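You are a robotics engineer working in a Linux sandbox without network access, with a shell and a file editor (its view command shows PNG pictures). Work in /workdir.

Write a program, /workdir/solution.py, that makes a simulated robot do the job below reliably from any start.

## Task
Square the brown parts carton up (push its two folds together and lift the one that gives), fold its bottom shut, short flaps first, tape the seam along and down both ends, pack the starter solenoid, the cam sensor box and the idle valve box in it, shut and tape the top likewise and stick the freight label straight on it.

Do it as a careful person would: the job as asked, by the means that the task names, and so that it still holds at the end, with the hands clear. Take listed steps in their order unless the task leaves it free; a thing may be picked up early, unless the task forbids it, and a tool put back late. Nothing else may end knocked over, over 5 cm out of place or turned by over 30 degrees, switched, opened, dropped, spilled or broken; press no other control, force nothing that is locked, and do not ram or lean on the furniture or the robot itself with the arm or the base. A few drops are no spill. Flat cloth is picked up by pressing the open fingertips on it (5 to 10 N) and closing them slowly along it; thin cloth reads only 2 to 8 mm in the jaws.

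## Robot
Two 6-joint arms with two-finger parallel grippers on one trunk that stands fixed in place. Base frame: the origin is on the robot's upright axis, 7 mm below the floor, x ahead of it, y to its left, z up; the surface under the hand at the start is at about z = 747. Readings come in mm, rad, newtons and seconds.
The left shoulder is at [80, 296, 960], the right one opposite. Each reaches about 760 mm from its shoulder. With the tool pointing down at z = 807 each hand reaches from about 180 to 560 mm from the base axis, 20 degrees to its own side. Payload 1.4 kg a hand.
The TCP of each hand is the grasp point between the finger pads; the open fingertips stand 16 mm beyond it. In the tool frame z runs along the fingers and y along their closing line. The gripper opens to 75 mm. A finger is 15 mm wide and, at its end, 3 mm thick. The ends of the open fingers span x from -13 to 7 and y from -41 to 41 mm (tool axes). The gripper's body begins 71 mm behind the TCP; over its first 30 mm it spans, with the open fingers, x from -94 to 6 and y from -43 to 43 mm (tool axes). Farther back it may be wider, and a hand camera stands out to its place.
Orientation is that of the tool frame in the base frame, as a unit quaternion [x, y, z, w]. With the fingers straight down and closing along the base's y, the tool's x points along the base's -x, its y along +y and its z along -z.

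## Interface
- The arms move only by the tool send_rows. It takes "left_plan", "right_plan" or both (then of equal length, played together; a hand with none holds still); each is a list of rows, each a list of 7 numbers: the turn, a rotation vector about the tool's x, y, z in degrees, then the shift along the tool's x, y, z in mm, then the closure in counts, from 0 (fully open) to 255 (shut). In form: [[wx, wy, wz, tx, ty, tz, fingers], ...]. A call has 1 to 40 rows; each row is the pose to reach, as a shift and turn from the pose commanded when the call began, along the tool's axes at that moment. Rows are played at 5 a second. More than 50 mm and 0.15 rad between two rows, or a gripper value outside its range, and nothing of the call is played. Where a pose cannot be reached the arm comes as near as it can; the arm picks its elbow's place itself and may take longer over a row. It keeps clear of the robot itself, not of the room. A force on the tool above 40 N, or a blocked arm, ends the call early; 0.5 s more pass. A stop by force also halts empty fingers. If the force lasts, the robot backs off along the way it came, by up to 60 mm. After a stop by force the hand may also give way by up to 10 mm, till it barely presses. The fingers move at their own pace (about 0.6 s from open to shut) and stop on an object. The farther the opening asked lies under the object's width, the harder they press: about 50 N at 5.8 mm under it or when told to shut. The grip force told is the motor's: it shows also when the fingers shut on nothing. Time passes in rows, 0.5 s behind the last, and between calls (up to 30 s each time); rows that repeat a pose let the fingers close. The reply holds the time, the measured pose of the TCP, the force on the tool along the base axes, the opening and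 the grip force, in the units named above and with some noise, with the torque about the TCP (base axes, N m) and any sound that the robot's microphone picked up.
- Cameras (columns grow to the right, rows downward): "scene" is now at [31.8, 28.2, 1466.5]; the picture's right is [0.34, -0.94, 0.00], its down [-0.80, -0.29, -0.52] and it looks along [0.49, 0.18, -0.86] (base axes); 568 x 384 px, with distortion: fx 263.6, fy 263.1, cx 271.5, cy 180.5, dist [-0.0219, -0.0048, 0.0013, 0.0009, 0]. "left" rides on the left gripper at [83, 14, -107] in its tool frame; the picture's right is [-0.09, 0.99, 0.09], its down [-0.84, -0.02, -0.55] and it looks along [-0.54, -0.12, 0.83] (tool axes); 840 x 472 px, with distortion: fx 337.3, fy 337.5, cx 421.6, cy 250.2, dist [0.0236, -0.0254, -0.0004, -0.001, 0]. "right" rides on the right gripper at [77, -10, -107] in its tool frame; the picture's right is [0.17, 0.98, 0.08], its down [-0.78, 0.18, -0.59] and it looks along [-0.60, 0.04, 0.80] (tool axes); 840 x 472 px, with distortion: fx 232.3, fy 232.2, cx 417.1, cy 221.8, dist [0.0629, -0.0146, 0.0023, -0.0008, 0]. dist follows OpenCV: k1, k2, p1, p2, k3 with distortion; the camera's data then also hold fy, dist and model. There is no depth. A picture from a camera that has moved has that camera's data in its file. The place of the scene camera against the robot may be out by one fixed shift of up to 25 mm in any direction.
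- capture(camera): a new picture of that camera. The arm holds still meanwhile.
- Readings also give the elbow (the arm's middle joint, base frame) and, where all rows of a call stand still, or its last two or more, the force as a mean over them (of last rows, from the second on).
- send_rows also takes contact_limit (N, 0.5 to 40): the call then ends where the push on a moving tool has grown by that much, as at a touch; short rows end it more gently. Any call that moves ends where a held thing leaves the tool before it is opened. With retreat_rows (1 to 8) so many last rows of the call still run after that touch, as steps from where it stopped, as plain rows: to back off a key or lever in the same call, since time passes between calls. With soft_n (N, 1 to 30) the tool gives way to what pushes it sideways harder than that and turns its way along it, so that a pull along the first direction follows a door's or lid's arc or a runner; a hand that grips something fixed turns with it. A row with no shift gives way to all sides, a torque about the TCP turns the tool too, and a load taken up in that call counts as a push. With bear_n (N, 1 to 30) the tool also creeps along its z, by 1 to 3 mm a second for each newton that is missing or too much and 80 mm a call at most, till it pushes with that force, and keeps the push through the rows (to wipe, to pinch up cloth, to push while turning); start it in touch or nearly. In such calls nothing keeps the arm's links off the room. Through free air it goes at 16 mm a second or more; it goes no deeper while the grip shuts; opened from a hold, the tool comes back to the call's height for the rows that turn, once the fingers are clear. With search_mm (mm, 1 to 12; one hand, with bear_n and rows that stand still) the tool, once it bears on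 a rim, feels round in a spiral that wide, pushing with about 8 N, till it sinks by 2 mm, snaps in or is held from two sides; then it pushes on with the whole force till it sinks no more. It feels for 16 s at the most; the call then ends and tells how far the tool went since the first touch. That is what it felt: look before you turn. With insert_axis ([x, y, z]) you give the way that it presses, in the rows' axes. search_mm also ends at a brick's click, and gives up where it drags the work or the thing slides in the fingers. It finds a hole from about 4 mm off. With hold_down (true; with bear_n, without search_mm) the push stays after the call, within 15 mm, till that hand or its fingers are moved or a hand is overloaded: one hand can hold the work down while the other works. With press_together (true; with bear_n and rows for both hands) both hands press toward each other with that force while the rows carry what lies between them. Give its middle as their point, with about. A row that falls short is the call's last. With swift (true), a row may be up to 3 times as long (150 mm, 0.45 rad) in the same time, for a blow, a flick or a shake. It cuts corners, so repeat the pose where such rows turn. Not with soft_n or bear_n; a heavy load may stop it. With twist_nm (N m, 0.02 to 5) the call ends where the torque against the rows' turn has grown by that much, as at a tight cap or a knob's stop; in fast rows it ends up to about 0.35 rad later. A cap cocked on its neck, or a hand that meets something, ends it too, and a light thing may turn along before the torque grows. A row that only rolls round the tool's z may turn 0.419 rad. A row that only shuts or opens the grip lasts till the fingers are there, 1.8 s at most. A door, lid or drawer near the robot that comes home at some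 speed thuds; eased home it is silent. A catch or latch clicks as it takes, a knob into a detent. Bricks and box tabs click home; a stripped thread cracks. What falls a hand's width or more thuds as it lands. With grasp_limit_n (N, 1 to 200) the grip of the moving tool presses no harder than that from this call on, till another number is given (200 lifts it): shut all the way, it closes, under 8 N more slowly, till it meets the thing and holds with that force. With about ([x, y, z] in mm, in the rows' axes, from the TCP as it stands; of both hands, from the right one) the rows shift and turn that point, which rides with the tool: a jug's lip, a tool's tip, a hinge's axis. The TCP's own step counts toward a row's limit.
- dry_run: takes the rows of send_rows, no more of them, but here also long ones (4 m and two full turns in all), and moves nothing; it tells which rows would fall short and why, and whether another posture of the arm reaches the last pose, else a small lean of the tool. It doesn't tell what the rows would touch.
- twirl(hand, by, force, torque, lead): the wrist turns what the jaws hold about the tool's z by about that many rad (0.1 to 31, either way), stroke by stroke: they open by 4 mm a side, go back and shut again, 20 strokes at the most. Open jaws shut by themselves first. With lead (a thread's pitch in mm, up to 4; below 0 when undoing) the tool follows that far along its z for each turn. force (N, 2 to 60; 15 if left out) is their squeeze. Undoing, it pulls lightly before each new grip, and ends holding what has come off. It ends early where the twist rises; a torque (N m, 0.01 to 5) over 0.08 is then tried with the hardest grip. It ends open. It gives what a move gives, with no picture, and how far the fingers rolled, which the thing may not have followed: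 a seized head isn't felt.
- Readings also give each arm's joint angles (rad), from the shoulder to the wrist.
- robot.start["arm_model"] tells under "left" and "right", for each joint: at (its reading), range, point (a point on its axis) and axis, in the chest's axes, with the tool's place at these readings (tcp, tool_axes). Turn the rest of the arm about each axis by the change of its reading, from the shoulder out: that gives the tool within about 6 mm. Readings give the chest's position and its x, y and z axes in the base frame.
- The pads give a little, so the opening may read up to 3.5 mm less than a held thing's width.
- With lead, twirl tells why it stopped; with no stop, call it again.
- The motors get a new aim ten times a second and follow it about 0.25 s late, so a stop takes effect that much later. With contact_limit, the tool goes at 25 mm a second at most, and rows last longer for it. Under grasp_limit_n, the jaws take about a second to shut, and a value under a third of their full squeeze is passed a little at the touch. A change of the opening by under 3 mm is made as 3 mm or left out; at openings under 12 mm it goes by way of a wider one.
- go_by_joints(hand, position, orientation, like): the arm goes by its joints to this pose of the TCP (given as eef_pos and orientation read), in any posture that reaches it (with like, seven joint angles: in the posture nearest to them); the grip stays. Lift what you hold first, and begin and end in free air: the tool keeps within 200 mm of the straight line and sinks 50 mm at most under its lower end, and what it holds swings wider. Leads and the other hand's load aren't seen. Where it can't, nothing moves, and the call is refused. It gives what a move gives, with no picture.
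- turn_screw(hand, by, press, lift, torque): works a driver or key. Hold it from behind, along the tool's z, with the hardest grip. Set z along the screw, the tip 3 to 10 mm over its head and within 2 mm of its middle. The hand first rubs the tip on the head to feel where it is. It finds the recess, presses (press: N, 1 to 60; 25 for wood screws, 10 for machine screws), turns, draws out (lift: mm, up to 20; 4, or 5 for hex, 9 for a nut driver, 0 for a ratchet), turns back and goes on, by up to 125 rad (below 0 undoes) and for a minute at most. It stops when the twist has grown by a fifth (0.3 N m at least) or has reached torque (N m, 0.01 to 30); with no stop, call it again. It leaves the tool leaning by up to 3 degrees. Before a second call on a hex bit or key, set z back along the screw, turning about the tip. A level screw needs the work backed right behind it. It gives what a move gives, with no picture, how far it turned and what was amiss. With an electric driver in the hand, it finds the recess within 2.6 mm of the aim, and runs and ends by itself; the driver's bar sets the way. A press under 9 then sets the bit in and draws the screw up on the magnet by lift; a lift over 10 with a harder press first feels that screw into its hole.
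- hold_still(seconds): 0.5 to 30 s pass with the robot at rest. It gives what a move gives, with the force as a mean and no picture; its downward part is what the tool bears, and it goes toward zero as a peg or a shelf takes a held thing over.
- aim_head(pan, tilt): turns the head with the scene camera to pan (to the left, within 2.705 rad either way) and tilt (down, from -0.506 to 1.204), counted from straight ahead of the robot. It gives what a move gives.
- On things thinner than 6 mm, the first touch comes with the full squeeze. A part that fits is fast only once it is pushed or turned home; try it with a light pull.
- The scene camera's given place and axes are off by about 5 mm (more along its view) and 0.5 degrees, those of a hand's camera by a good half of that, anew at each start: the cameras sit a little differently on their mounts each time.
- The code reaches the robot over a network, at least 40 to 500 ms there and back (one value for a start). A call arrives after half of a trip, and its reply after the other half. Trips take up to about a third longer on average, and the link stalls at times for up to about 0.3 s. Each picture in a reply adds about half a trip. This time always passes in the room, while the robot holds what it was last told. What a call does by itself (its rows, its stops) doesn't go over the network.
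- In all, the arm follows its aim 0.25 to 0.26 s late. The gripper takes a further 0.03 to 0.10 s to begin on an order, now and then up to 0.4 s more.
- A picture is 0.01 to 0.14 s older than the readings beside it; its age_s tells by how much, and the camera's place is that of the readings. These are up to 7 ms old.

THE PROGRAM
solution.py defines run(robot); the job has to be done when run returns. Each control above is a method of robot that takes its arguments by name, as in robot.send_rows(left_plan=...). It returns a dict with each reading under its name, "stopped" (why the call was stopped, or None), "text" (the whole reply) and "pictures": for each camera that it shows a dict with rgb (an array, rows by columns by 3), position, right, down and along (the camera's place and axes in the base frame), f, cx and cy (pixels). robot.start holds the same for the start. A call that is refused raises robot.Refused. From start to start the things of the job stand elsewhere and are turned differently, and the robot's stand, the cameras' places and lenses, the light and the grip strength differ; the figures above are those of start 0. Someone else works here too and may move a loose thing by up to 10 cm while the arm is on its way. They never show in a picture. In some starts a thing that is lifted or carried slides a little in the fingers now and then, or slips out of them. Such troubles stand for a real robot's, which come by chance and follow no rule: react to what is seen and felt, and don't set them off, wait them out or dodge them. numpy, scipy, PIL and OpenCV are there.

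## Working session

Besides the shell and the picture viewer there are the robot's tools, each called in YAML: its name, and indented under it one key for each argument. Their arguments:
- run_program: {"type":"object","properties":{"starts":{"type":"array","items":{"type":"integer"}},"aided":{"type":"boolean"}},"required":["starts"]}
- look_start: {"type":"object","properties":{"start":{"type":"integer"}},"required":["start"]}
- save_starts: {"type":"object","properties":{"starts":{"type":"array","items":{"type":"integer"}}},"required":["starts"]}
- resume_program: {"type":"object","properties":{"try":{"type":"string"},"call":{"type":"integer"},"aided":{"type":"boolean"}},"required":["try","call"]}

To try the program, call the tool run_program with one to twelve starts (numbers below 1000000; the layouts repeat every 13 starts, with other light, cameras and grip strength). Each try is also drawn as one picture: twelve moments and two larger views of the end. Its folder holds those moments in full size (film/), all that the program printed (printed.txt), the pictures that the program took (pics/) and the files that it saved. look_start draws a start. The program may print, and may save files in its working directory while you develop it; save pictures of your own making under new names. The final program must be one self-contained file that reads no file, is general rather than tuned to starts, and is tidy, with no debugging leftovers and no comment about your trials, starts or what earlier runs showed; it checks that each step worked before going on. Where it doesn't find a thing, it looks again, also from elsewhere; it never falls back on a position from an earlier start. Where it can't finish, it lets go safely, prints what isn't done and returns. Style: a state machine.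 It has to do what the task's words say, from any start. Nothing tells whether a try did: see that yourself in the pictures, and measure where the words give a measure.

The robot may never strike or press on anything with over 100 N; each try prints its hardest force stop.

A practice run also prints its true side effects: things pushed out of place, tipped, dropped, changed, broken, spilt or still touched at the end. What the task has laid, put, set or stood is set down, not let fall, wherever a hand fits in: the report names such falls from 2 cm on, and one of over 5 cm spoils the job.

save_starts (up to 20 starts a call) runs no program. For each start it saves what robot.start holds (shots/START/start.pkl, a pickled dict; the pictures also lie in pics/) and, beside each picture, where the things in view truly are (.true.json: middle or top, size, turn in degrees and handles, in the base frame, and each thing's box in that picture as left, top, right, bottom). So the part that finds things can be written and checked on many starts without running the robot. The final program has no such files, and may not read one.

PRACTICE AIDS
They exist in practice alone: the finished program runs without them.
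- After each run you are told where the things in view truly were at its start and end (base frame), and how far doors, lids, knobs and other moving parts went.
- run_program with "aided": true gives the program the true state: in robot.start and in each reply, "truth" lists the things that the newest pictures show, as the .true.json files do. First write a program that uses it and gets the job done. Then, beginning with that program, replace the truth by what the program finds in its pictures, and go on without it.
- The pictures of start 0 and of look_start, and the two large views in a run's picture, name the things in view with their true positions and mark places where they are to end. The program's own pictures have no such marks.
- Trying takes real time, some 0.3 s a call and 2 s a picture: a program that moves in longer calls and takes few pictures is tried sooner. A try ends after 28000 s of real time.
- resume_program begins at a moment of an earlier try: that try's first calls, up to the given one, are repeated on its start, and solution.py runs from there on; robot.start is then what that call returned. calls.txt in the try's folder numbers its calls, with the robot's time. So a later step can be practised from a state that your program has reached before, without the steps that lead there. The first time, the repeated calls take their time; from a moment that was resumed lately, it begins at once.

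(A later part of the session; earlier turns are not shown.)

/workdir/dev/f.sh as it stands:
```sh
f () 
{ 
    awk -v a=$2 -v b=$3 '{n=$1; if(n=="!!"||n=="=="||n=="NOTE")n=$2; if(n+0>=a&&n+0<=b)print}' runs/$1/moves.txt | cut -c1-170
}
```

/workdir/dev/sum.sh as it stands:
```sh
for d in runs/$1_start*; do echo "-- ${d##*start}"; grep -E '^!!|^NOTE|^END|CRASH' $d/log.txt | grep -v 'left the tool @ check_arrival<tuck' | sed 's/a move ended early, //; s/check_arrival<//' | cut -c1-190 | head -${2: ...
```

```bash
cd /workdir && bash dev/sum.sh 099 2>&1 | cut -c1-220
```

```text
-- 78
END 523 done 1490 s cpu 111
-- 79
!! 223 the tape was not heard to part at the near end @ down_the_near_end<tape<tape<tape_bottom
!! 271 the tape was not heard to part at the near end @ down_the_near_end<tape<tape<tape_bottom
!! 286 stopped in row 16 (right hand): the held thing left the tool @ travel<reach_for_carton<shut_flaps
END 286 tape_bottom 653 s cpu 41
-- 80
!! 298 stopped in row 10 (left hand): the held thing left the tool @ travel<restage<pack
END 482 done 1405 s cpu 124
-- 81
!! 254 the starter solenoid is no longer where it was @ confirm<fetch<put_in<pack
END 468 done 1300 s cpu 84
-- 82
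END 467 done 1282 s cpu 121
-- 83
!! 71 the carton's folds have not given @ square_up<square<step<run
!! 212 stopped in row 6 (right hand): the held thing left the tool @ travel<reach_for_carton<shut_flaps
!! 222 stopped in row 18 (right hand): the force on the tool passed its limit at 40 N (the readin @ draw_out<move_gun<tape
NOTE 272 ['heard: thud']
!! 272 stopped in row 31 (right hand): the held thing left the tool @ travel<tape<tape
END 272 tape_bottom 628 s cpu 48
-- 84
END 449 done 1133 s cpu 120
-- 85
END 471 done 1330 s cpu 123
-- 86
END 482 done 1200 s cpu 121
-- 87
END 457 done 1238 s cpu 181
```

```bash
cd /workdir && cat src/tape.py
```

```text
END, OVER = LENGTH / 2 + 2 + ROLLER_RADIUS, ROLLER_RADIUS
WALL_PUSH, SEAM_PUSH = 5.0, 8.5
HANDLE_BERTH = vec(-141, -16, 0, 45)
# Places that a stroke passes: the roller along and over the seam, and the handle's lean.
FIRST_HALF = ((-165, -48, 12), (-END, -48, 12), (-END, 30, 20), (-108, OVER, 35), (-45, OVER, 35))
SECOND_HALF = ((85, OVER, 45), (END, 26, 54), (END, -10, 54), (END, -60, 54), (160, -50, 50), (175, 60, 45))


def gun_grasp(along, tilt, face):
    """The tool's pose in the gun's axes; with face 1 the hand's camera is on the roller's side."""
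    return pose([along, -16, 0], rot(Y, -tilt) @ frame(-UP, -face * Y))


TAPING_GRASP = gun_grasp(-28, 8, 1)


def gun_grasp_for(rig, gun, places):
    """The best grasp that takes the gun from the bench at all these places, and the room that it leaves."""
    choices = [(along, tilt, face) for along in (-32, -45, -58, -71) for tilt in range(-30, 46, 15) for face in (-1, 1)]
    G = np.array([gun_grasp(*choice) for choice in choices])
    ways = np.stack([pose(lift * UP) @ P @ G for P in places for lift in (0, 60)], 1)
    own = box_gap(moved(G, hand_balls(45)), gun.boxes(np.eye(4))[1:])
    spare = np.minimum(leeway(rig, "right", ways, ("gun", "arm", "bench"), 50), np.minimum(2.5 * own, 22))
    best = np.argmax(spare + [0.05 * along - 0.05 * abs(tilt) for along, tilt, _ in choices])
    return G[best], spare[best]


def taping_grasp_room(rig, P):
    ways = np.array([[P @ TAPING_GRASP, pose(70 * UP) @ P @ TAPING_GRASP]])
    return leeway(rig, "right", ways, ("gun", "arm", "bench"), 55)[0]


def gun_stand(rig, gun):
    """A pose near the gun's own in which it lies ready to be gripped for taping."""
    def at(x, y, yaw):
        return pose([x, y, gun.P[2, 3]], rot(UP, yaw))

    def rooms(place):
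        yield taping_grasp_room(rig, at(*place))
        yield on_bench(rig, *place[:2]) - 30
        yield min(footing(rig, gun.boxes(blend(gun.P, at(*place), s)), ("gun",)) for s in (0.4, 0.7, 1))
        yield gun_grasp_for(rig, gun, [gun.P, blend(gun.P, at(*place), 0.5), at(*place)])[1]

    places = places_round(vec(430, -570, 32), range(-120, 91, 30), range(-30, 121, 30), range(-16, 33, 8))
    return at(*roomiest(places, rooms, 14)[0])


def lift_gun(rig, gun, G):
    travel(rig, "right", pose(60 * UP) @ gun.P @ G, closure(55), rest=3)
    gun.confirm(rig, "right")
    descend(rig, "right", gun.P @ G)
    rig.grip(right=SHUT)
    if not 16 < rig.opening("right") < 28:
        raise Failed("the fingers missed the tape gun's handle")
    gun.hold(rig, "right", G)


def grasp_seen(rig, gun, G):
    """How the gun really sits in the hand, by the hub of its roll in the hand's camera."""
    view = rig.look("right")
    held = rig.tool("right") @ inv(G)
    shades = against_bench(view, rig.table, *held[:2, 3], 300)
    likely = np.where(hidden_by_arms(rig, view, False), np.nan, gun.paint(shades)).astype(np.float32)

    def slid(x):
        return pose(G[:3, 3] + x[:3], rot(Y, x[3])) @ pose(-G[:3, 3])

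    x, share = fit_outline([(view, likely)], lambda x: gun.shape(held @ slid(x), 1.0)[:1], np.zeros(4), (8, 2, 2, 2.5),
                           (30, 16, 8, 4, 2.5))
    return inv(slid(x)) @ G if share > 0.5 else G


def lay_gun(rig, gun, P, G):
    rig.move(speed=80, rest=2, right=P @ G)
    rig.arms["right"].take()
    gun.lay(rig, P)
    rig.grip(right=closure(55))
    rig.move(right=pose(60 * UP) @ P @ G)


def move_gun(rig, gun, goal):
    """Moves the gun on the bench as far toward the goal as one grip allows, or else draws it within reach."""
    for share in (1, 0.6, 0.35):
        G, room = gun_grasp_for(rig, gun, [blend(gun.P, goal, s * share) for s in (0, 0.5, 1)])
        if room > 4:
            break
    else:
        if draw_out(rig, gun, lambda P: gun_grasp_for(rig, gun, [P])[1]):
            return
        raise Failed("the tape gun is out of reach")
    goal = blend(gun.P, goal, share)
    lift_gun(rig, gun, G)
    rig.move(right=[pose(15 * UP) @ P @ G for P in (gun.P, goal)])
    lay_gun(rig, gun, goal, G)


def seam(carton):
    """Axes on the middle of the upper face, x along the seam toward the left."""
    along = carton.K[:3, 0] * np.sign(carton.K[1, 0])
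    return pose(carton.K[:3, 3] + (HEIGHT / 2 + 2) * UP, rot(UP, heading(along)))


def gun_at(S, along, up, lean):
    """The gun's pose with its roller at a place in the seam's axes S and its handle leaning."""
    R = rot(Y, lean) @ np.column_stack([-UP, -X, Y])
    return S @ pose(vec(along, 0, up) - R @ ROLLER, R)


def taping_arm(rig, S, G, places):
    """The balls of the right arm and the gun at these places of a stroke, and its joints' least margin."""
    q, margin = rig.arms["right"].joints(np.array([gun_at(S, *place) @ G for place in places]))
    gun = moved(inv(G), np.vstack([Gun.balls(), HANDLE_BERTH]))
    return arm_balls(rig.arms["right"], q, np.vstack([hand_balls(22), gun])), margin.min()


def flap_hold(S, along, up, tilt=52.0):
    """The left hand astride the seam, its fingers' sloped edges on both long flaps."""
    return S @ tip_at(vec(along, 0, up), rot(Y, tilt) @ frame(-UP, -Y), TIP)


def steadying(rig, S, G):
    """Where the left fingertips best hold the carton down while the last end is taped, and the room that leaves.

    They stand on their edges where they can, since the flat of a finger digs into the card."""
    left, taping = rig.arms["left"], taping_arm(rig, S, G, SECOND_HALF)[0]
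    R = attitudes(S[:3, :3] @ vec(-0.35, 0.6, -0.7), 25, 8, 15)
    tools = np.concatenate([tip_at(apply(S, [along, -65, 0]), R, TIP) for along in (10, 40, 70)])
    (down, margin), (above, margin_above) = left.joints(tools), left.joints(tools @ BACK)
    margin = np.minimum(margin, margin_above + 0.05)
    spare = np.minimum(100 * margin, 4 * (moved(tools, behind_tips()) @ vec(0, 0, 1, -1) - S[2, 3]).min(1) + 12)
    good = spare > 0
    spare[good] = np.minimum(spare[good], clearance(rig, "left", down[good], ("carton", "gun", "arm"), 0) + 12)
    for q, right in ((down, taping.reshape(-1, 4)), (above, taping[[0, -1]].reshape(-1, 4))):
        spare[good] = np.minimum(spare[good], ball_gap(arm_balls(left, q[good], hand_balls(0)), right))
    off_middle = np.linalg.norm((tools @ np.r_[TIP, 1])[:, :3] - S[:3, 3], axis=1)
    best = np.argmax(np.minimum(spare, 23) - 0.1 * off_middle - 14 * np.abs(tools[:, 2, 1]))
    return tools[best], spare[best]


def stroke_rooms(rig, S, G):
    """The rooms that the arms have while they tape the seam S with the gun gripped at G."""
    taping, margin = taping_arm(rig, S, G, FIRST_HALF + SECOND_HALF)
    yield 100 * margin
    yield box_gap(taping, [box for name, boxes in rig.room.items() if name not in ("carton", "gun") for box in boxes]).min()
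    holds = np.array([flap_hold(S, *place) for place in ((45, 3, 34), (45, 0), (100, 3), (155, 70), (45, 85))])
    yield leeway(rig, "left", holds[None], ("carton", "gun", "arm"), 50)[0]
    holding = arm_balls(rig.arms["left"], rig.arms["left"].joints(holds)[0], hand_balls(50))
    yield ball_gap(holding[[0, 0, 1, 1, 2]], taping[:5]).min() - 12
    yield steadying(rig, S, G)[1] - 5


def taping_rooms(rig, carton, end):
    yield footing(rig, carton.boxes())
    yield from stroke_rooms(rig, seam(carton), TAPING_GRASP)
    for side in LONG_SIDES:
        if carton.flaps(end)[side] < 15:
            yield bend_plan(rig, carton, end, side)[0] + 3


class Stroke:
    """One strip of tape: up the far end, along the seam S and down the near end, the gun gripped at G."""

    def __init__(self, rig, gun, S):
        self.rig, self.gun, self.S, self.G = rig, gun, S, TAPING_GRASP
        self.hold = None

    def check_grasp(self):
        self.G = grasp_seen(self.rig, self.gun, self.G)
        self.gun.hold(self.rig, "right", self.G)

    def roller(self):
        return apply(inv(self.S) @ self.rig.tool("right") @ inv(self.G), ROLLER)

    def key(self, along, up, lean, ahead=0.0, down=0.0, yaw=0.0):
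        A = gun_at(self.S @ pose(along * X, rot(UP, yaw)), 0, up, lean)
        return pushing(A @ self.G, ahead * self.S[:3, 0] - down * UP, apply(A, ROLLER))

    def press(self, T, down, ahead=0.0):
        return pushing(T, ahead * self.S[:3, 0] - down * UP, apply(T, TIP))

    def go(self, *keys):
        """Moves the roller while the left hand, if it holds the carton, pushes back. True if tape was heard to run."""
        ways = {"right": [self.key(*key) for key in keys]}
        if self.hold is not None:
            ways["left"] = [self.press(self.hold, 17, -0.9 * (*key, 0)[3]) for key in keys]
        self.rig.move(speed=70, rest=2, **ways)
        return "rip" in self.rig.heard

    def settle(self, along, up, lean):
        """Brings the roller to a place in free air against the joints' friction; gives the place to ask for."""
        asked = vec(along, 0, up)
        for _ in range(3):
            miss = (vec(along, 0, up) - self.roller()) * [1, 0, 1]
            if np.abs(miss).max() < 2.5:
                break
            asked += np.clip(miss, -8, 8)
            self.go((asked[0], asked[2], lean))
        return asked[0], asked[2]

    def shut_flaps(self):
        rig = self.rig
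        reach_for_carton(rig, "right", self.key(*FIRST_HALF[0])[0], SHUT)
        travel(rig, "left", flap_hold(self.S, 45, 85), OPEN, rest=0)
        for up, width, force in ((45, 75, 2), (25, 64, 8), (0, 50, 15)):
            self.hold = flap_hold(self.S, 45, up)
            rig.move(speed=70, grips={"left": closure(width)}, left=self.press(self.hold, force))

    def up_the_far_end(self):
        self.hold = flap_hold(self.S, 45, 3, 34)
        self.check_grasp()
        self.go(FIRST_HALF[0])
        if not (self.go(FIRST_HALF[1], (*FIRST_HALF[1], WALL_PUSH))
                or any(self.go((-END, -45, 12, WALL_PUSH + 1, 0, yaw)) for yaw in (3.5, -3.5, 7, -7))):
            self.go(*FIRST_HALF[1::-1])
            raise Failed("the tape does not stick to the far end")
        self.go((-END, -25, 12, WALL_PUSH))
        for up in (0, 8):
            if self.go((-END, up, 12, WALL_PUSH)):
                break
        wall = self.roller()[0] - 2
        self.S = self.S @ pose((wall + END) * X)
        self.go((-END - 5, up, 12))
        self.hold = flap_hold(self.S, 45, 0)
        self.go((-END - 5, 32, 22), (-109, 30, 35))

    def along_the_seam(self):
        rig = self.rig
        for edge in (-108, -104, -100):
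            along, _ = self.settle(edge, 26, 35)
            if self.go((along, OVER + 4, 35), (along, OVER, 35, 0, 5.5)) and self.roller()[2] > 5:
                break
            self.go((-END - 8, 0, 30), (-END - 5, 32, 30), (edge + 4, 30, 35))
        else:
            raise Failed("the roller finds no hold on the seam")
        self.go((along + 6, OVER, 35, 0.5, SEAM_PUSH), (-75, OVER, 35, 1, SEAM_PUSH))
        self.hold = None
        rig.move(speed=80, right=self.key(-45, OVER, 35, 1, SEAM_PUSH),
                 left=[self.press(flap_hold(self.S, *place), force) for *place, force in ((100, 3, 10), (130, 12, 0), (155, 70, 0))])
        park(rig, "left")
        self.go((85, OVER, 45, 1, SEAM_PUSH))

    def down_the_near_end(self):
        rig = self.rig
        T, _ = steadying(rig, self.S, self.G)
        travel(rig, "left", T @ BACK, SHUT)
        rig.move(speed=100, left=[T, self.press(T, 15)])
        self.hold = T
        asked = 85
        for edge in (106, 110):
            asked += edge - self.roller()[0]
            if self.go((asked, OVER, 50, 1, 6.5)) and self.roller()[0] > 102:
                break
        self.go((108, OVER + 4, 50), (110, 28, 52), (END + 9, 26, 54), (END + 7, -6, 54))
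        for edge in (-7, -12, -17):
            _, up = self.settle(END + 6, edge, 54)
            if self.go((END, up, 54), (END, up, 54, -WALL_PUSH)) and self.roller()[2] < 0:
                break
            self.go((END + 8, up, 54))
        self.go((END, -58, 54, -WALL_PUSH))
        self.go((END, -58, 54), *SECOND_HALF[-2:])
        cut, self.hold = "snap" in rig.heard, None
        rig.move(left=[T, T @ BACK])
        park(rig, "left")
        if not cut:
            raise Failed("the tape was not heard to part at the near end")


def seam_gapes(rig, carton):
    """Whether the carton's dark inside shows between the long flaps."""
    view, shades, _ = survey(rig)
    brightness = pick(shades, view.project(apply(seam(carton), patch(0, 0, 0, 110, 70, 5)))[None])[..., 2]
    return np.percentile(brightness, 75) - np.percentile(brightness, 5) > 1.3


def tape(rig, carton, gun, end):
    """Takes the gun, shuts the long flaps, lays one strip and puts the gun down again."""
    stroke = Stroke(rig, gun, seam(carton))
    lift_gun(rig, gun, stroke.G)
    rig.move(rest=3, right=pose(70 * UP) @ gun.P @ stroke.G)
    stroke.check_grasp()
    stroke.shut_flaps()
    stroke.up_the_far_end()
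    carton.square, carton.flaps(end)[:] = 90.0, 90
    carton.become(rig, carton)
    stroke.along_the_seam()
    stroke.down_the_near_end()
    travel(rig, "right", pose(50 * UP) @ gun.P @ stroke.G)
    lay_gun(rig, gun, gun.P, stroke.G)
```

```bash
cd /workdir && sed -n '/== .* tape_bottom 0/,$p' runs/099_start79/log.txt | cut -c1-200; . dev/f.sh; f 099_start79 190 224 | cut -c1-200
```

```text
== 189 tape_bottom 0 419 s cpu 34
189 tape 1
191  confirm gun [310 -540 16] [309 -541 16] 1.0 0.71 T[308 -534 766 16 0]
195  grasp [ 0.1  0.7 -0.5] [0. 0. 0.] 1.0
202  grasp [ 0.3  0.3 -0.1] [0.  1.1 0. ] 1.0
!! 223 the tape was not heard to part at the near end @ down_the_near_end<tape<tape<tape_bottom
== 223 tape_bottom 1 502 s cpu 36
230  seen 0 [482 -116 146] d [1 -4 2] 90 [90 90 90 90] [69 67] |  |[527 -50 869] y144 t90
230 seek_all_over
231  locate gun [319 -544 19] 1.0 0.91 T[319 -539 766 18 0]
231 tape 1
233  confirm gun [319 -544 19] [320 -546 18] 1.0 0.73 T[319 -539 766 18 0]
237  grasp [-0.9  0.9 -0.3] [0.  0.4 0. ] 1.0
244  grasp [ 0.4  0.1 -0.3] [0.  0.8 0. ] 1.0
!! 271 the tape was not heard to part at the near end @ down_the_near_end<tape<tape<tape_bottom
== 271 tape_bottom 2 617 s cpu 39
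278  seen 0 [482 -117 147] d [0 -1 0] 90 [90 90 90 90] [65 65] |  |[527 -51 869] y144 t90
278 seek_all_over
279  locate gun [320 -544 19] 1.0 0.92 T[320 -540 766 19 0]
279 tape 1
281  confirm gun [320 -544 19] [322 -547 19] 1.0 0.73 T[320 -540 766 19 0]
285  grasp [-1.3  0.1 -1.7] [0.  1.2 0. ] 1.0
!! 286 a move ended early, stopped in row 16 (right hand): the held thing left the tool @ check_arrival<travel<reach_for_carton<shut_flaps
END 286 tape_bottom 653 s cpu 41
  190 travel<lift_gun r[288 -566 831] d[0 -2 1] r[0 0 0] F[0 -1 0] o55.4
191  confirm gun [310 -540 16] [309 -541 16] 1.0 0.71 T[308 -534 766 16 0]
  192 descend<lift_gun r[287 -565 771] d[0 0 2] r[0 0 0] F[0 0 0] o55.4
  193 lift_gun<tape r[287 -564 771] d[0 0 1] r[0 0 0] F[0 0 0] o21.8
  194 tape<tape r[287 -565 841] d[0 0 1] r[0 0 0] F[0 1 -4] o21.8
195  grasp [ 0.1  0.7 -0.5] [0. 0. 0.] 1.0
  196 travel<reach_for_carton r[614 -206 1062] d[-1 0 6] r[1 0 0] F[-1 1 -3] o21.8
  198 travel<shut_flaps l[429 -76 1018] d[-5 2 0] r[0 0 0] F[-2 3 -1] o74.8
  199 shut_flaps<tape l[431 -76 980] d[-4 2 2] r[0 0 0] F[0 0 1] o74.8
  200 shut_flaps<tape l[429 -73 952] d[-5 5 -6] r[2 2 0] F[-1 0 7] o63.8
  201 shut_flaps<tape l[431 -78 934] d[-3 1 1] r[0 1 0] F[0 1 15] o49.9
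202  grasp [ 0.3  0.3 -0.1] [0.  1.1 0. ] 1.0
  203 up_the_far_end<tape r[614 -205 1060] d[-2 1 4] r[0 0 0] F[0 0 -4] o21.8 l[434 -81 937] d[-3 -1 -3] r[0 1 0] F[0 0 16] o49.9
  204 up_the_far_end<tape r[587 -186 1056] d[0 0 0] r[0 0 0] F[4 -4 -4] o21.8 l[438 -81 938] d[1 0 -2] r[0 1 0] F[-1 1 16] o49.9 rip
  205 up_the_far_end<tape r[586 -187 1073] d[0 -1 -6] r[0 1 0] F[4 -3 -5] o21.8 l[438 -81 938] d[1 0 -2] r[0 1 0] F[-3 2 16] o49.9 rip
  206 up_the_far_end<tape r[586 -187 1097] d[0 -2 -7] r[0 1 0] F[4 -3 -5] o21.8 l[437 -81 938] d[0 0 -2] r[0 1 0] F[-2 2 16] o49.9 rip
  207 up_the_far_end<tape r[591 -189 1105] d[1 -1 1] r[0 0 0] F[-2 1 -4] o21.8 l[435 -81 937] d[-2 -1 -3] r[0 1 0] F[1 -1 17] o49.9
  208 up_the_far_end<tape r[512 -132 1118] d[0 0 -1] r[0 1 0] F[0 0 -3] o21.8 l[430 -78 930] d[-4 0 -3] r[0 2 0] F[1 0 17] o49.9
  209 along_the_seam<tape r[511 -132 1099] d[0 0 -2] r[0 1 0] F[1 0 2] o21.8 l[430 -78 930] d[-4 0 -3] r[0 2 0] F[0 0 17] o49.9 rip
  210 along_the_seam<tape r[484 -113 1097] d[-1 0 -4] r[0 1 0] F[1 0 4] o21.8 l[432 -79 932] d[-2 -1 -1] r[0 1 0] F[0 0 18] o49.9 rip
  211 along_the_seam<tape r[460 -95 1098] d[1 1 -4] r[0 1 0] F[2 0 5] o21.8 l[344 -14 1000] d[0 1 -3] r[0 0 0] F[0 -1 0] o49.9 rip
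  212 travel<park l[336 423 1007] d[1 -1 1] r[1 0 0] F[1 0 0] o49.9
  213 along_the_seam<tape r[328 -1 1085] d[-3 3 -2] r[0 1 1] F[1 0 4] o21.8 rip rip rip
  214 travel<down_the_near_end l[490 7 965] d[1 -2 -1] r[0 0 0] F[-3 0 -1] o0.0
  215 down_the_near_end<tape l[486 -21 937] d[-1 2 2] r[0 1 0] F[2 0 17] o0.0
  216 down_the_near_end<tape r[307 12 1076] d[-3 2 -1] r[0 1 1] F[0 0 1] o21.8 l[485 -21 936] d[-1 2 2] r[0 0 0] F[0 1 17] o0.0 rip
  217 down_the_near_end<tape r[270 39 1056] d[0 1 5] r[1 0 0] F[-1 1 -4] o21.8 l[485 -22 936] d[-2 2 2] r[0 1 0] F[1 0 18] o0.0
  218 settle<down_the_near_end r[275 36 1051] d[1 1 6] r[1 0 -1] F[0 0 -3] o21.8 l[485 -22 936] d[-2 2 2] r[0 1 0] F[0 0 18] o0.0
  219 down_the_near_end<tape r[278 33 1053] d[2 -1 8] r[1 -1 -1] F[-3 3 -4] o21.8 l[483 -21 934] d[-4 2 0] r[0 1 0] F[3 -2 17] o0.0 rip
  220 down_the_near_end<tape r[285 35 1054] d[8 1 55] r[5 -9 -2] F[-4 2 3] o21.8 l[483 -21 934] d[-4 2 0] r[0 1 0] F[4 -2 17] o0.0 rip
  221 down_the_near_end<tape r[260 50 1138] d[2 2 4] r[1 0 0] F[1 1 -4] o21.8 l[485 -22 936] d[-2 2 2] r[0 1 0] F[0 0 18] o0.0
  222 down_the_near_end<tape l[491 8 966] d[1 -1 -1] r[0 0 0] F[0 0 0] o0.0
  223 travel<park l[337 422 1004] d[1 -2 -3] r[0 0 -1] F[0 0 0] o0.0
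!! 223 the tape was not heard to part at the near end @ down_the_near_end<tape<tape<tape_bottom
== 223 tape_bottom 1 502 s cpu 36
  224 withdraw<step l[337 422 1004] d[1 -2 -3] r[0 0 -1] F[0 1 0] o0.0 r[260 50 1138] d[2 2 4] r[1 0 0] F[0 0 -5] o21.8
```

View /workdir/runs/099_start79/film.png

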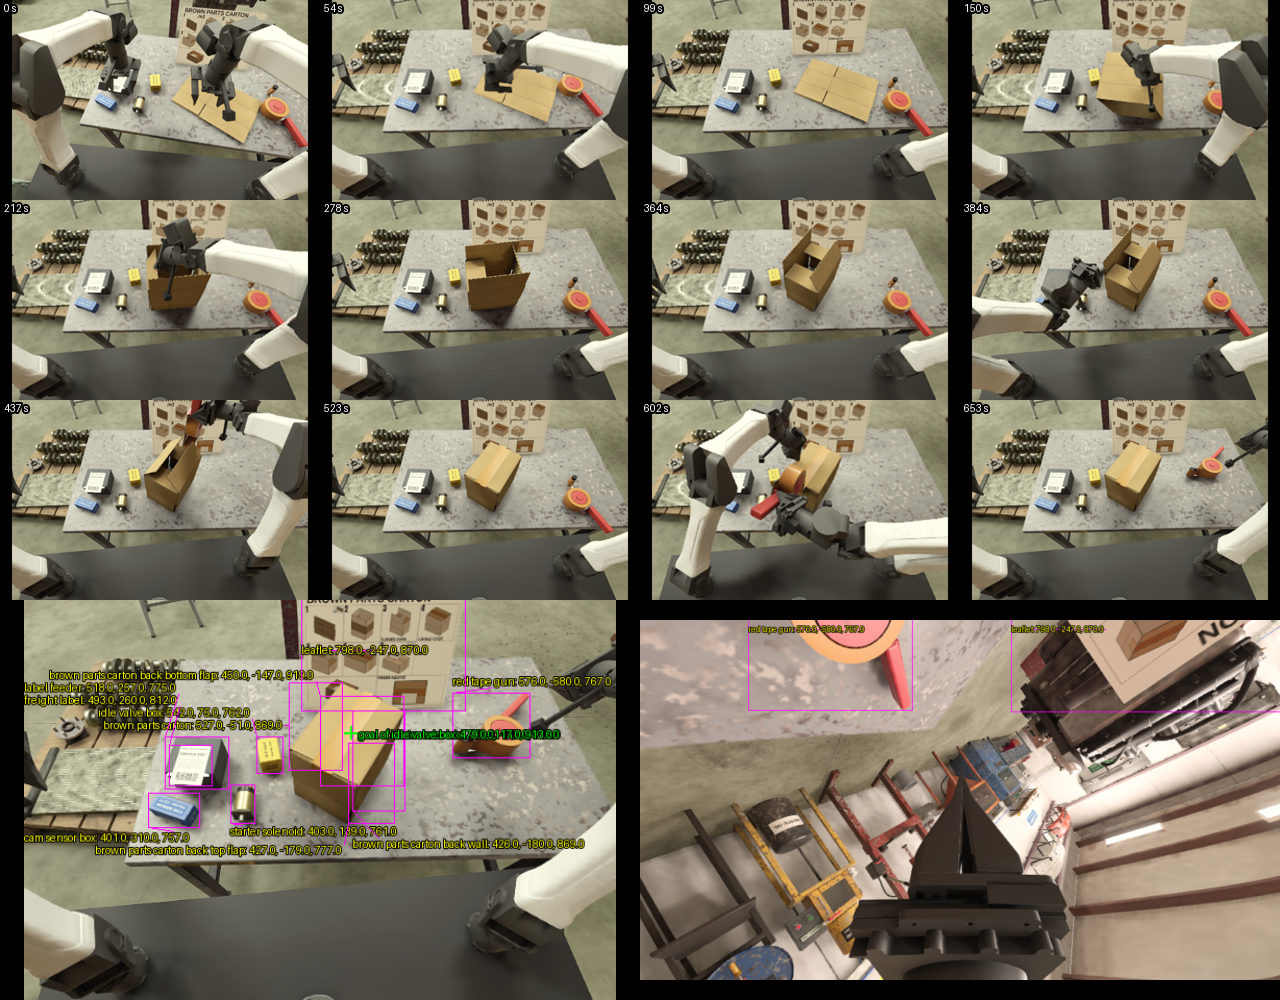

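```bash
cd /workdir && cat dev/f.sh; grep -A1 -E "^  (20[3-9]|21[0-9]|22[01]|24[5-9]|25[0-9]|26[0-9]) " runs/099_start79/moves.txt | sed 's/ l\[.*o[0-9.]*//' | grep -v '^--' | paste - - | cut -c1-170
```

```text
f () 
{ 
    awk -v a=$2 -v b=$3 '{n=$1; if(n=="!!"||n=="=="||n=="NOTE")n=$2; if(n+0>=a&&n+0<=b)print}' runs/$1/moves.txt | cut -c1-170
}
  203 up_the_far_end<tape r[614 -205 1060] d[-2 1 4] r[0 0 0] F[0 0 -4] o21.8	    roller [-165 -48 12] [-162 1 -44]
  204 up_the_far_end<tape r[587 -186 1056] d[0 0 0] r[0 0 0] F[4 -4 -4] o21.8 rip	    roller [-130 -48 12 5] [-128 0 -48]
  205 up_the_far_end<tape r[586 -187 1073] d[0 -1 -6] r[0 1 0] F[4 -3 -5] o21.8 rip	    roller [-130 -25 12 5] [-127 3 -31]
  206 up_the_far_end<tape r[586 -187 1097] d[0 -2 -7] r[0 1 0] F[4 -3 -5] o21.8 rip	    roller [-130 0 12 5] [-127 4 -7]
  207 up_the_far_end<tape r[591 -189 1105] d[1 -1 1] r[0 0 0] F[-2 1 -4] o21.8	    roller [-134 0 12] [-135 1 1]
  208 up_the_far_end<tape r[512 -132 1118] d[0 0 -1] r[0 1 0] F[0 0 -3] o21.8	    roller [-109 30 35] [-107 0 28]
  209 along_the_seam<tape r[511 -132 1099] d[0 0 -2] r[0 1 0] F[1 0 2] o21.8 rip	    roller [-108 12 35 0 6] [-104 2 9]
  210 along_the_seam<tape r[484 -113 1097] d[-1 0 -4] r[0 1 0] F[1 0 4] o21.8 rip	    roller [-75 12 35 1 8] [-72 1 7]
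  211 along_the_seam<tape r[460 -95 1098] d[1 1 -4] r[0 1 0] F[2 0 5] o21.8 rip	  212 travel<park
  213 along_the_seam<tape r[328 -1 1085] d[-3 3 -2] r[0 1 1] F[1 0 4] o21.8 rip rip rip	    roller [85 12 45 1 8] [92 -2 9]
  214 travel<down_the_near_end	  215 down_the_near_end<tape
  216 down_the_near_end<tape r[307 12 1076] d[-3 2 -1] r[0 1 1] F[0 0 1] o21.8 rip	    roller [98 12 50 1 6] [105 -1 9]
  217 down_the_near_end<tape r[270 39 1056] d[0 1 5] r[1 0 0] F[-1 1 -4] o21.8	    roller [136 -6 54] [139 -2 -2]
  218 settle<down_the_near_end r[275 36 1051] d[1 1 6] r[1 0 -1] F[0 0 -3] o21.8	    roller [132 -12 54] [134 -2 -7]
  219 down_the_near_end<tape r[278 33 1053] d[2 -1 8] r[1 -1 -1] F[-3 3 -4] o21.8 rip	    roller [130 -12 54 -5] [128 -2 -4]
  220 down_the_near_end<tape r[285 35 1054] d[8 1 55] r[5 -9 -2] F[-4 2 3] o21.8 rip	    roller [130 -58 54 -5] [114 -22 8]
  221 down_the_near_end<tape r[260 50 1138] d[2 2 4] r[1 0 0] F[1 1 -4] o21.8	    roller [175 60 45] [175 -4 63]
  245 up_the_far_end<tape r[617 -204 1062] d[-1 2 5] r[0 0 0] F[-1 0 -4] o21.8	    roller [-165 -48 12] [-162 -1 -43]
  246 up_the_far_end<tape r[588 -186 1058] d[-1 0 1] r[0 1 0] F[3 -3 -4] o21.8 rip	    roller [-130 -48 12 5] [-126 0 -47]
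  247 up_the_far_end<tape r[590 -186 1072] d[1 0 -8] r[0 2 0] F[4 -3 -6] o21.8 rip	    roller [-130 -25 12 5] [-126 2 -33]
  248 up_the_far_end<tape r[590 -187 1095] d[1 -1 -10] r[0 2 0] F[4 -3 -4] o21.8 rip	    roller [-130 0 12 5] [-126 2 -10]
  249 up_the_far_end<tape r[592 -190 1102] d[0 -2 -3] r[0 1 -1] F[0 1 -5] o21.8	    roller [-134 0 12] [-134 3 -3]
  250 up_the_far_end<tape r[512 -135 1120] d[0 0 0] r[0 1 0] F[0 0 -4] o21.8	    roller [-109 30 35] [-107 0 29]
  251 settle<along_the_seam r[511 -134 1115] d[-1 0 2] r[0 0 0] F[1 0 -3] o21.8	    roller [-109 23 35] [-107 0 24]
  252 along_the_seam<tape r[511 -135 1100] d[-1 0 -2] r[0 1 0] F[0 0 2] o21.8 rip	    roller [-109 12 35 0 6] [-105 2 9]
  253 along_the_seam<tape r[484 -116 1098] d[1 0 -5] r[0 1 0] F[1 0 4] o21.8 rip	    roller [-75 12 35 1 8] [-73 1 7]
  254 along_the_seam<tape r[459 -99 1098] d[1 0 -4] r[0 1 0] F[1 0 5] o21.8 rip	  255 travel<park
  256 along_the_seam<tape r[325 -9 1085] d[-2 2 -2] r[0 1 1] F[0 0 3] o21.8 rip rip	    roller [85 12 45 1 8] [91 -1 9]
  257 travel<down_the_near_end	  258 down_the_near_end<tape
  259 down_the_near_end<tape r[301 6 1077] d[-3 2 -2] r[0 1 1] F[0 -1 2] o21.8 rip	    roller [100 12 50 1 6] [106 -1 9]
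  260 down_the_near_end<tape r[267 30 1055] d[1 0 4] r[1 0 0] F[1 0 -4] o21.8	    roller [136 -6 54] [137 -2 -3]
  261 settle<down_the_near_end r[269 29 1051] d[1 1 4] r[1 0 0] F[0 1 -4] o21.8	    roller [134 -11 54] [135 -3 -7]
  262 down_the_near_end<tape r[292 6 1057] d[20 -20 10] r[-2 -4 -7] F[0 1 -3] o21.8	    roller [130 -11 54 -5] [93 18 9]
  263 down_the_near_end<tape r[268 30 1055] d[3 0 8] r[2 -1 -1] F[0 0 -5] o21.8	    roller [138 -11 54] [136 -5 -2]
  264 settle<down_the_near_end r[268 29 1041] d[1 0 4] r[1 -1 0] F[0 0 -3] o21.8	    roller [135 -20 54] [134 -2 -16]
  265 settle<down_the_near_end r[268 29 1041] d[2 0 -1] r[0 0 0] F[-1 0 -5] o21.8	    roller [137 -16 54] [134 -1 -16]
  266 settle<down_the_near_end r[267 29 1046] d[2 -1 1] r[1 0 0] F[1 0 -4] o21.8	    roller [138 -12 54] [136 -2 -11]
  267 down_the_near_end<tape r[273 27 1053] d[1 2 7] r[1 -1 0] F[-4 3 -3] o21.8 rip	    roller [130 -12 54 -5] [129 -4 -4]
  268 down_the_near_end<tape r[279 27 1054] d[8 2 55] r[6 -9 -2] F[-4 3 2] o21.8 rip	    roller [130 -58 54 -5] [114 -23 8]
  269 down_the_near_end<tape r[254 38 1137] d[1 0 2] r[1 0 0] F[0 0 -5] o21.8	    roller [175 60 45] [174 -2 62]
```

```bash
cd /workdir && cat src/job.py
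```

```text
class Job:
    """The state machine. A state does one step, checks it, and is entered again after a trouble."""
    STEPS = {"calibrate": "finding the arms' and the cameras' errors",
             "find_things": "finding the things",
             "make_room": "making room round the carton",
             "square": "squaring the carton up",
             "stand": "standing the carton bottom up",
             "fold_bottom_short": "folding the short bottom flaps",
             "fold_bottom_long": "folding the long bottom flaps",
             "tape_bottom": "taping the bottom",
             "turn_over": "turning the carton over",
             "pack": "packing the parts",
             "fold_top_short": "folding the short top flaps",
             "fold_top_long": "folding the long top flaps",
             "tape_top": "taping the top",
             "stick_label": "sticking the label on",
             "put_gun_back": "putting the tape gun back"}
    TRIES = 5

    def __init__(self, robot):
        self.rig, self.troubles = Rig(robot), (Failed, robot.Refused)
        self.state, self.tries = "calibrate", 0
        self.gun, self.feeder, self.parts, self.packed = Gun(), Feeder(), new_parts(), []
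        self.carton = self.before = self.gun_home = self.label = None
        self.bottom_brightness = -np.inf

    def look(self, *others):
        return relook(self.rig, self.carton, *others)

    def work(self, action, *args):
        """Does something to the carton, and makes sure by a look that it has taken."""
        self.before = self.carton.at(self.carton.K)
        action(self.rig, self.carton, *args)
        if self.look(self.before):
            raise Failed("the carton looks as it did before")

    def settle(self, move, rooms, poses, enough=12):
        """Moves the carton, in as many goes as it takes, to one of the poses at which rooms(carton) are wide."""
        for go in range(6):
            room = min(rooms(self.carton))
            if room > enough:
                return
            goal, best = roomiest(poses, lambda K: rooms(self.carton.at(K)), 16)
            if room > max(min(best - 2, enough) - 2 * go, 0):
                return
            move(self.rig, self.carton, goal)
            self.look()
        raise Failed("the carton does not come to where the hands can work on it")

    def poses_round(self, middle, *offsets):
        return [self.carton.placed(*place) for place in places_round(vec(*middle), *offsets)]

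    def calibrate(self):
        self.rig.swing(**PARK)
        self.rig.robot.aim_head(pan=-0.1, tilt=1.05)
        calibrate(self.rig)
        self.rig.room = fixtures(self.rig.table)
        return "find_things"

    def find_things(self):
        rig = self.rig
        sight = survey(rig)
        seek(rig, Leaflet(), *sight)
        if not seek(rig, self.gun, *sight):
            find(rig, self.gun)
        self.carton, self.gun_home = find_flat_carton(rig, *sight), self.gun.P
        for thing in (self.feeder, *self.parts[::-1]):
            if not seek(rig, thing, *sight):
                find(rig, thing)
        return "make_room"

    def make_room(self):
        rig, gun = self.rig, self.gun
        stand = gun_stand(rig, gun)
        for _ in range(3):
            if apart(gun.P, stand) > 30:
                move_gun(rig, gun, stand)
        park(rig)
        for part in self.parts:
            if box_gap(moved(part.P, part.balls()), self.carton.boxes()) < 30:
                restage(rig, part, part.grasp(0, 0))
        self.look()
        return "square"

    def look_at_walls(self):
        self.look(*[opened(self.rig, front_of(self.carton), angle) for angle in (2, 25, 45, 65, 86)])

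    def square(self):
        rig, carton = self.rig, self.carton
        if self.tries:
            self.look_at_walls()
        if carton.square < 10:
            shifts = places_round(np.zeros(3), range(-100, 101, 20), range(-140, 101, 20), range(-40, 41, 8))
            self.settle(drag, squaring_rooms(rig, carton), [carton.shifted(*shift) for shift in shifts])
        if carton.square < 70:
            square_up(rig, carton, 1 + 0.06 * (self.tries % 3))
            self.look_at_walls()
        if carton.square < 70:
            raise Failed("the carton has not stayed open")
        return "stand"

    def stand(self):
        rig, carton = self.rig, self.carton
        if carton.K[2, 2] < 0.5:
            goals, clear = standing_places(rig), min(footing(rig, carton.boxes()) - 5, 0)
            self.settle(drag, lambda there: (footing(rig, there.boxes()) - clear, carry_plan(rig, there, goals)[0]),
                        [carton.K @ pose(along * UP) for along in (-40, 40, -70, 70, -100)], 0)
            self.work(carry, *goals)
        return "fold_bottom_short"

    def bend_short(self, end, side):
        """After a trouble, one long flap or the other is held out of the short one's way."""
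        if self.carton.flaps(end)[side] < 15:
            self.work(bend, end, side, LONG_SIDES[self.tries % 2] if self.tries else None)

    def fold_bottom_short(self):
        for side in SHORT_SIDES:
            goals = standing_places(self.rig)
            if min(apart(self.carton.K, goal) for goal in goals) > 90:
                self.work(carry, *goals)
            self.bend_short(BOTTOM, side)
            if self.carton.bottom[side] < 70:
                self.work(tuck, side)
        return "fold_bottom_long"

    def ready_for_tape(self, end, move, enough=12):
        poses = self.poses_round((480, -105, 144), range(-60, 61, 20), range(-60, 61, 20), range(-8, 9, 4))
        self.settle(move, lambda there: taping_rooms(self.rig, there, end), poses, enough)

    def fold_long(self, end, move):
        for side in sorted(LONG_SIDES, key=lambda side: -self.carton.flaps(end)[side]):
            if self.carton.flaps(end).min() < 15:
                self.ready_for_tape(end, move)
            if self.carton.flaps(end)[side] < 15:
                self.work(bend, end, side)
            press_shut(self.rig, self.carton, end, side)
            self.look()

    def fold_bottom_long(self):
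        self.fold_long(BOTTOM, carry)
        return "tape_bottom"

    def tape(self, end):
        rig, gun, carton = self.rig, self.gun, self.carton
        if self.tries:
            find(rig, gun)
        for _ in range(3):
            if taping_grasp_room(rig, gun.P) < 6:
                move_gun(rig, gun, gun_stand(rig, gun))
        self.ready_for_tape(end, tow if carton.flaps(end).min() < 60 else drag, 3)
        self.before = carton.at(carton.K)
        tape(rig, carton, gun, end)
        self.look()
        if seam_gapes(rig, carton):
            carton.flaps(end)[1::2] = rest_angle(89)
            raise Failed("the tape does not hold the flaps shut")

    def tape_bottom(self):
        self.tape(BOTTOM)
        return "turn_over"

    def stands_open(self):
        """The carton's outline is the same both ways up, but its inside is much darker than its taped bottom."""
        rig, carton = self.rig, self.carton
        if abs(carton.K[2, 2]) < 0.5:
            return False
        brightness = upper_brightness(rig, carton)
        self.bottom_brightness = max(self.bottom_brightness, brightness)
        if (brightness < self.bottom_brightness - 0.5) != (carton.K[2, 2] < 0):
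            carton.become(rig, carton.at(carton.K @ pose(-FLAP * UP) @ turn(Y, 180)))
        return carton.K[2, 2] < 0

    def turn_over(self):
        rig, carton = self.rig, self.carton
        if self.stands_open():
            return "pack"
        if carton.K[2, 2] > 0.5:
            poses = self.poses_round((395, -75, -5), range(-40, 21, 20), range(-80, 41, 20), (-10, 0, 10))
            self.settle(drag, lambda there: rolling_rooms(rig, there, self.parts), poses)
        Ks, ways, room = roll_choices(rig, carton)
        if room <= 0:
            raise Failed("the hands have no room to turn the carton over")
        self.before = carton.at(Ks[len(Ks) // 2 * (carton.K[2, 2] > 0.5)])
        roll_over(rig, carton, Ks, ways)
        self.look(self.before)
        if not self.stands_open():
            raise Failed("the carton has slipped from the fingers")
        return "pack"

    def pack(self):
        rig = self.rig
        if len(self.packed) == len(self.parts):
            return "fold_top_short"
        part = self.parts[len(self.packed)]
        if part.lost:
            find(rig, part)
        poses = self.poses_round((395, -75, -5), range(-40, 21, 20), range(-60, 41, 20), (-10, 0, 10))
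        self.settle(tow, lambda there: packing_rooms(rig, there, self.parts[len(self.packed):]), poses, 5 + 3 * self.tries)

        def plan(takes):
            return way_in(rig, self.carton, part, self.packed, takes)

        G, way, room = plan(lambda G: pick_room(rig, part, part.P, G)[0])
        if pick_room(rig, part, part.P, G[None])[0][0] < 12 or room < 4:
            wanted, _, best = plan(lambda G: np.full(len(G), 99))
            if pick_room(rig, part, part.P, wanted[None])[0][0] < 12:
                restage(rig, part, wanted)
                G, way, room = plan(lambda G: pick_room(rig, part, part.P, G)[0])
        if room < -6:
            raise Failed(f"the {part.name} has no way into the carton")
        put_in(rig, self.carton, part, G, way)
        self.packed.append(part)
        self.look()
        return "pack"

    def fold_top_short(self):
        rig, carton = self.rig, self.carton
        if carton.top[1::2].max() < 15:
            poses = self.poses_round((445, -105, -75), range(-40, 41, 20), range(-60, 41, 20), (-10, 0, 5))
            self.settle(tow, lambda there: latching_rooms(rig, there), poses)
            for side in SHORT_SIDES:
                self.bend_short(TOP, side)
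                if carton.top[side] < 45:
                    self.work(push_down, TOP, side)
            self.work(latch)
        return "fold_top_long"

    def fold_top_long(self):
        self.fold_long(TOP, tow)
        return "tape_top"

    def tape_top(self):
        self.tape(TOP)
        return "stick_label"

    def stick_label(self):
        if self.label is None:
            if self.tries:
                find(self.rig, self.feeder)
            self.label = lay_label(self.rig, self.carton, self.feeder)
        self.look()
        rub_label(self.rig, self.label)
        self.look()
        return "put_gun_back"

    def put_gun_back(self):
        rig, gun = self.rig, self.gun
        for _ in range(3):
            if apart(gun.P, self.gun_home) > 30:
                move_gun(rig, gun, self.gun_home)
        park(rig)
        find(rig, gun)
        if np.linalg.norm((gun.P - self.gun_home)[:3, 3]) > 30 or apart(gun.P, self.gun_home) > 90:
            raise Failed("the tape gun does not lie as it did")
        return "done"

    def withdraw(self):
        """Sets down what the hands hold, lets go, and parks the arms."""
        rig = self.rig
        rig.grip(rows=6, **{hand: arm.grip for hand, arm in rig.arms.items()})
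        for hand, arm in rig.arms.items():
            if arm.seat is not None and rig.opening(hand) > 1.2:
                seat = arm.seat
                if apart(rig.tool(hand), seat) > 70:
                    travel(rig, hand, pose(45 * UP) @ seat, skip=("carton",) * (arm.weight == 0))
                rig.move(speed=60, rest=2, **{hand: seat})
            arm.take()
            if np.abs(rig.joints(hand) - PARK[hand]).max() > 0.1:
                rig.grip(options={"grasp_limit_n": 200}, **{hand: closure(rig.opening(hand) + 20)})
                back_off(rig, hand)
            for thing in rig.things.values():
                if thing.name not in rig.room and hand == thing.hand:
                    thing.lay(rig, thing.P)
            park(rig, hand)

    def step(self):
        """Runs the present state once. False when it has failed too often."""
        try:
            if self.tries and self.carton is not None:
                self.withdraw()
                self.look(*[self.before] * (self.before is not None))
            self.state, self.tries, self.before = getattr(self, self.state)(), 0, None
        except self.troubles as trouble:
            print(f"Trouble in {self.STEPS[self.state]}: {trouble}.")
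            self.tries += 1
        return self.tries < self.TRIES

    def run(self):
        while self.state != "done":
            if not self.step():
                return self.give_up()
        print("The carton is packed, taped and labelled.")

    def give_up(self):
        try:
            self.withdraw()
        except self.troubles as trouble:
            print(f"The hands could not be drawn clear: {trouble}.")
        print("Not done: " + ", ".join(list(self.STEPS.values())[list(self.STEPS).index(self.state):]) + ".")


def run(robot):
    Job(robot).run()
```

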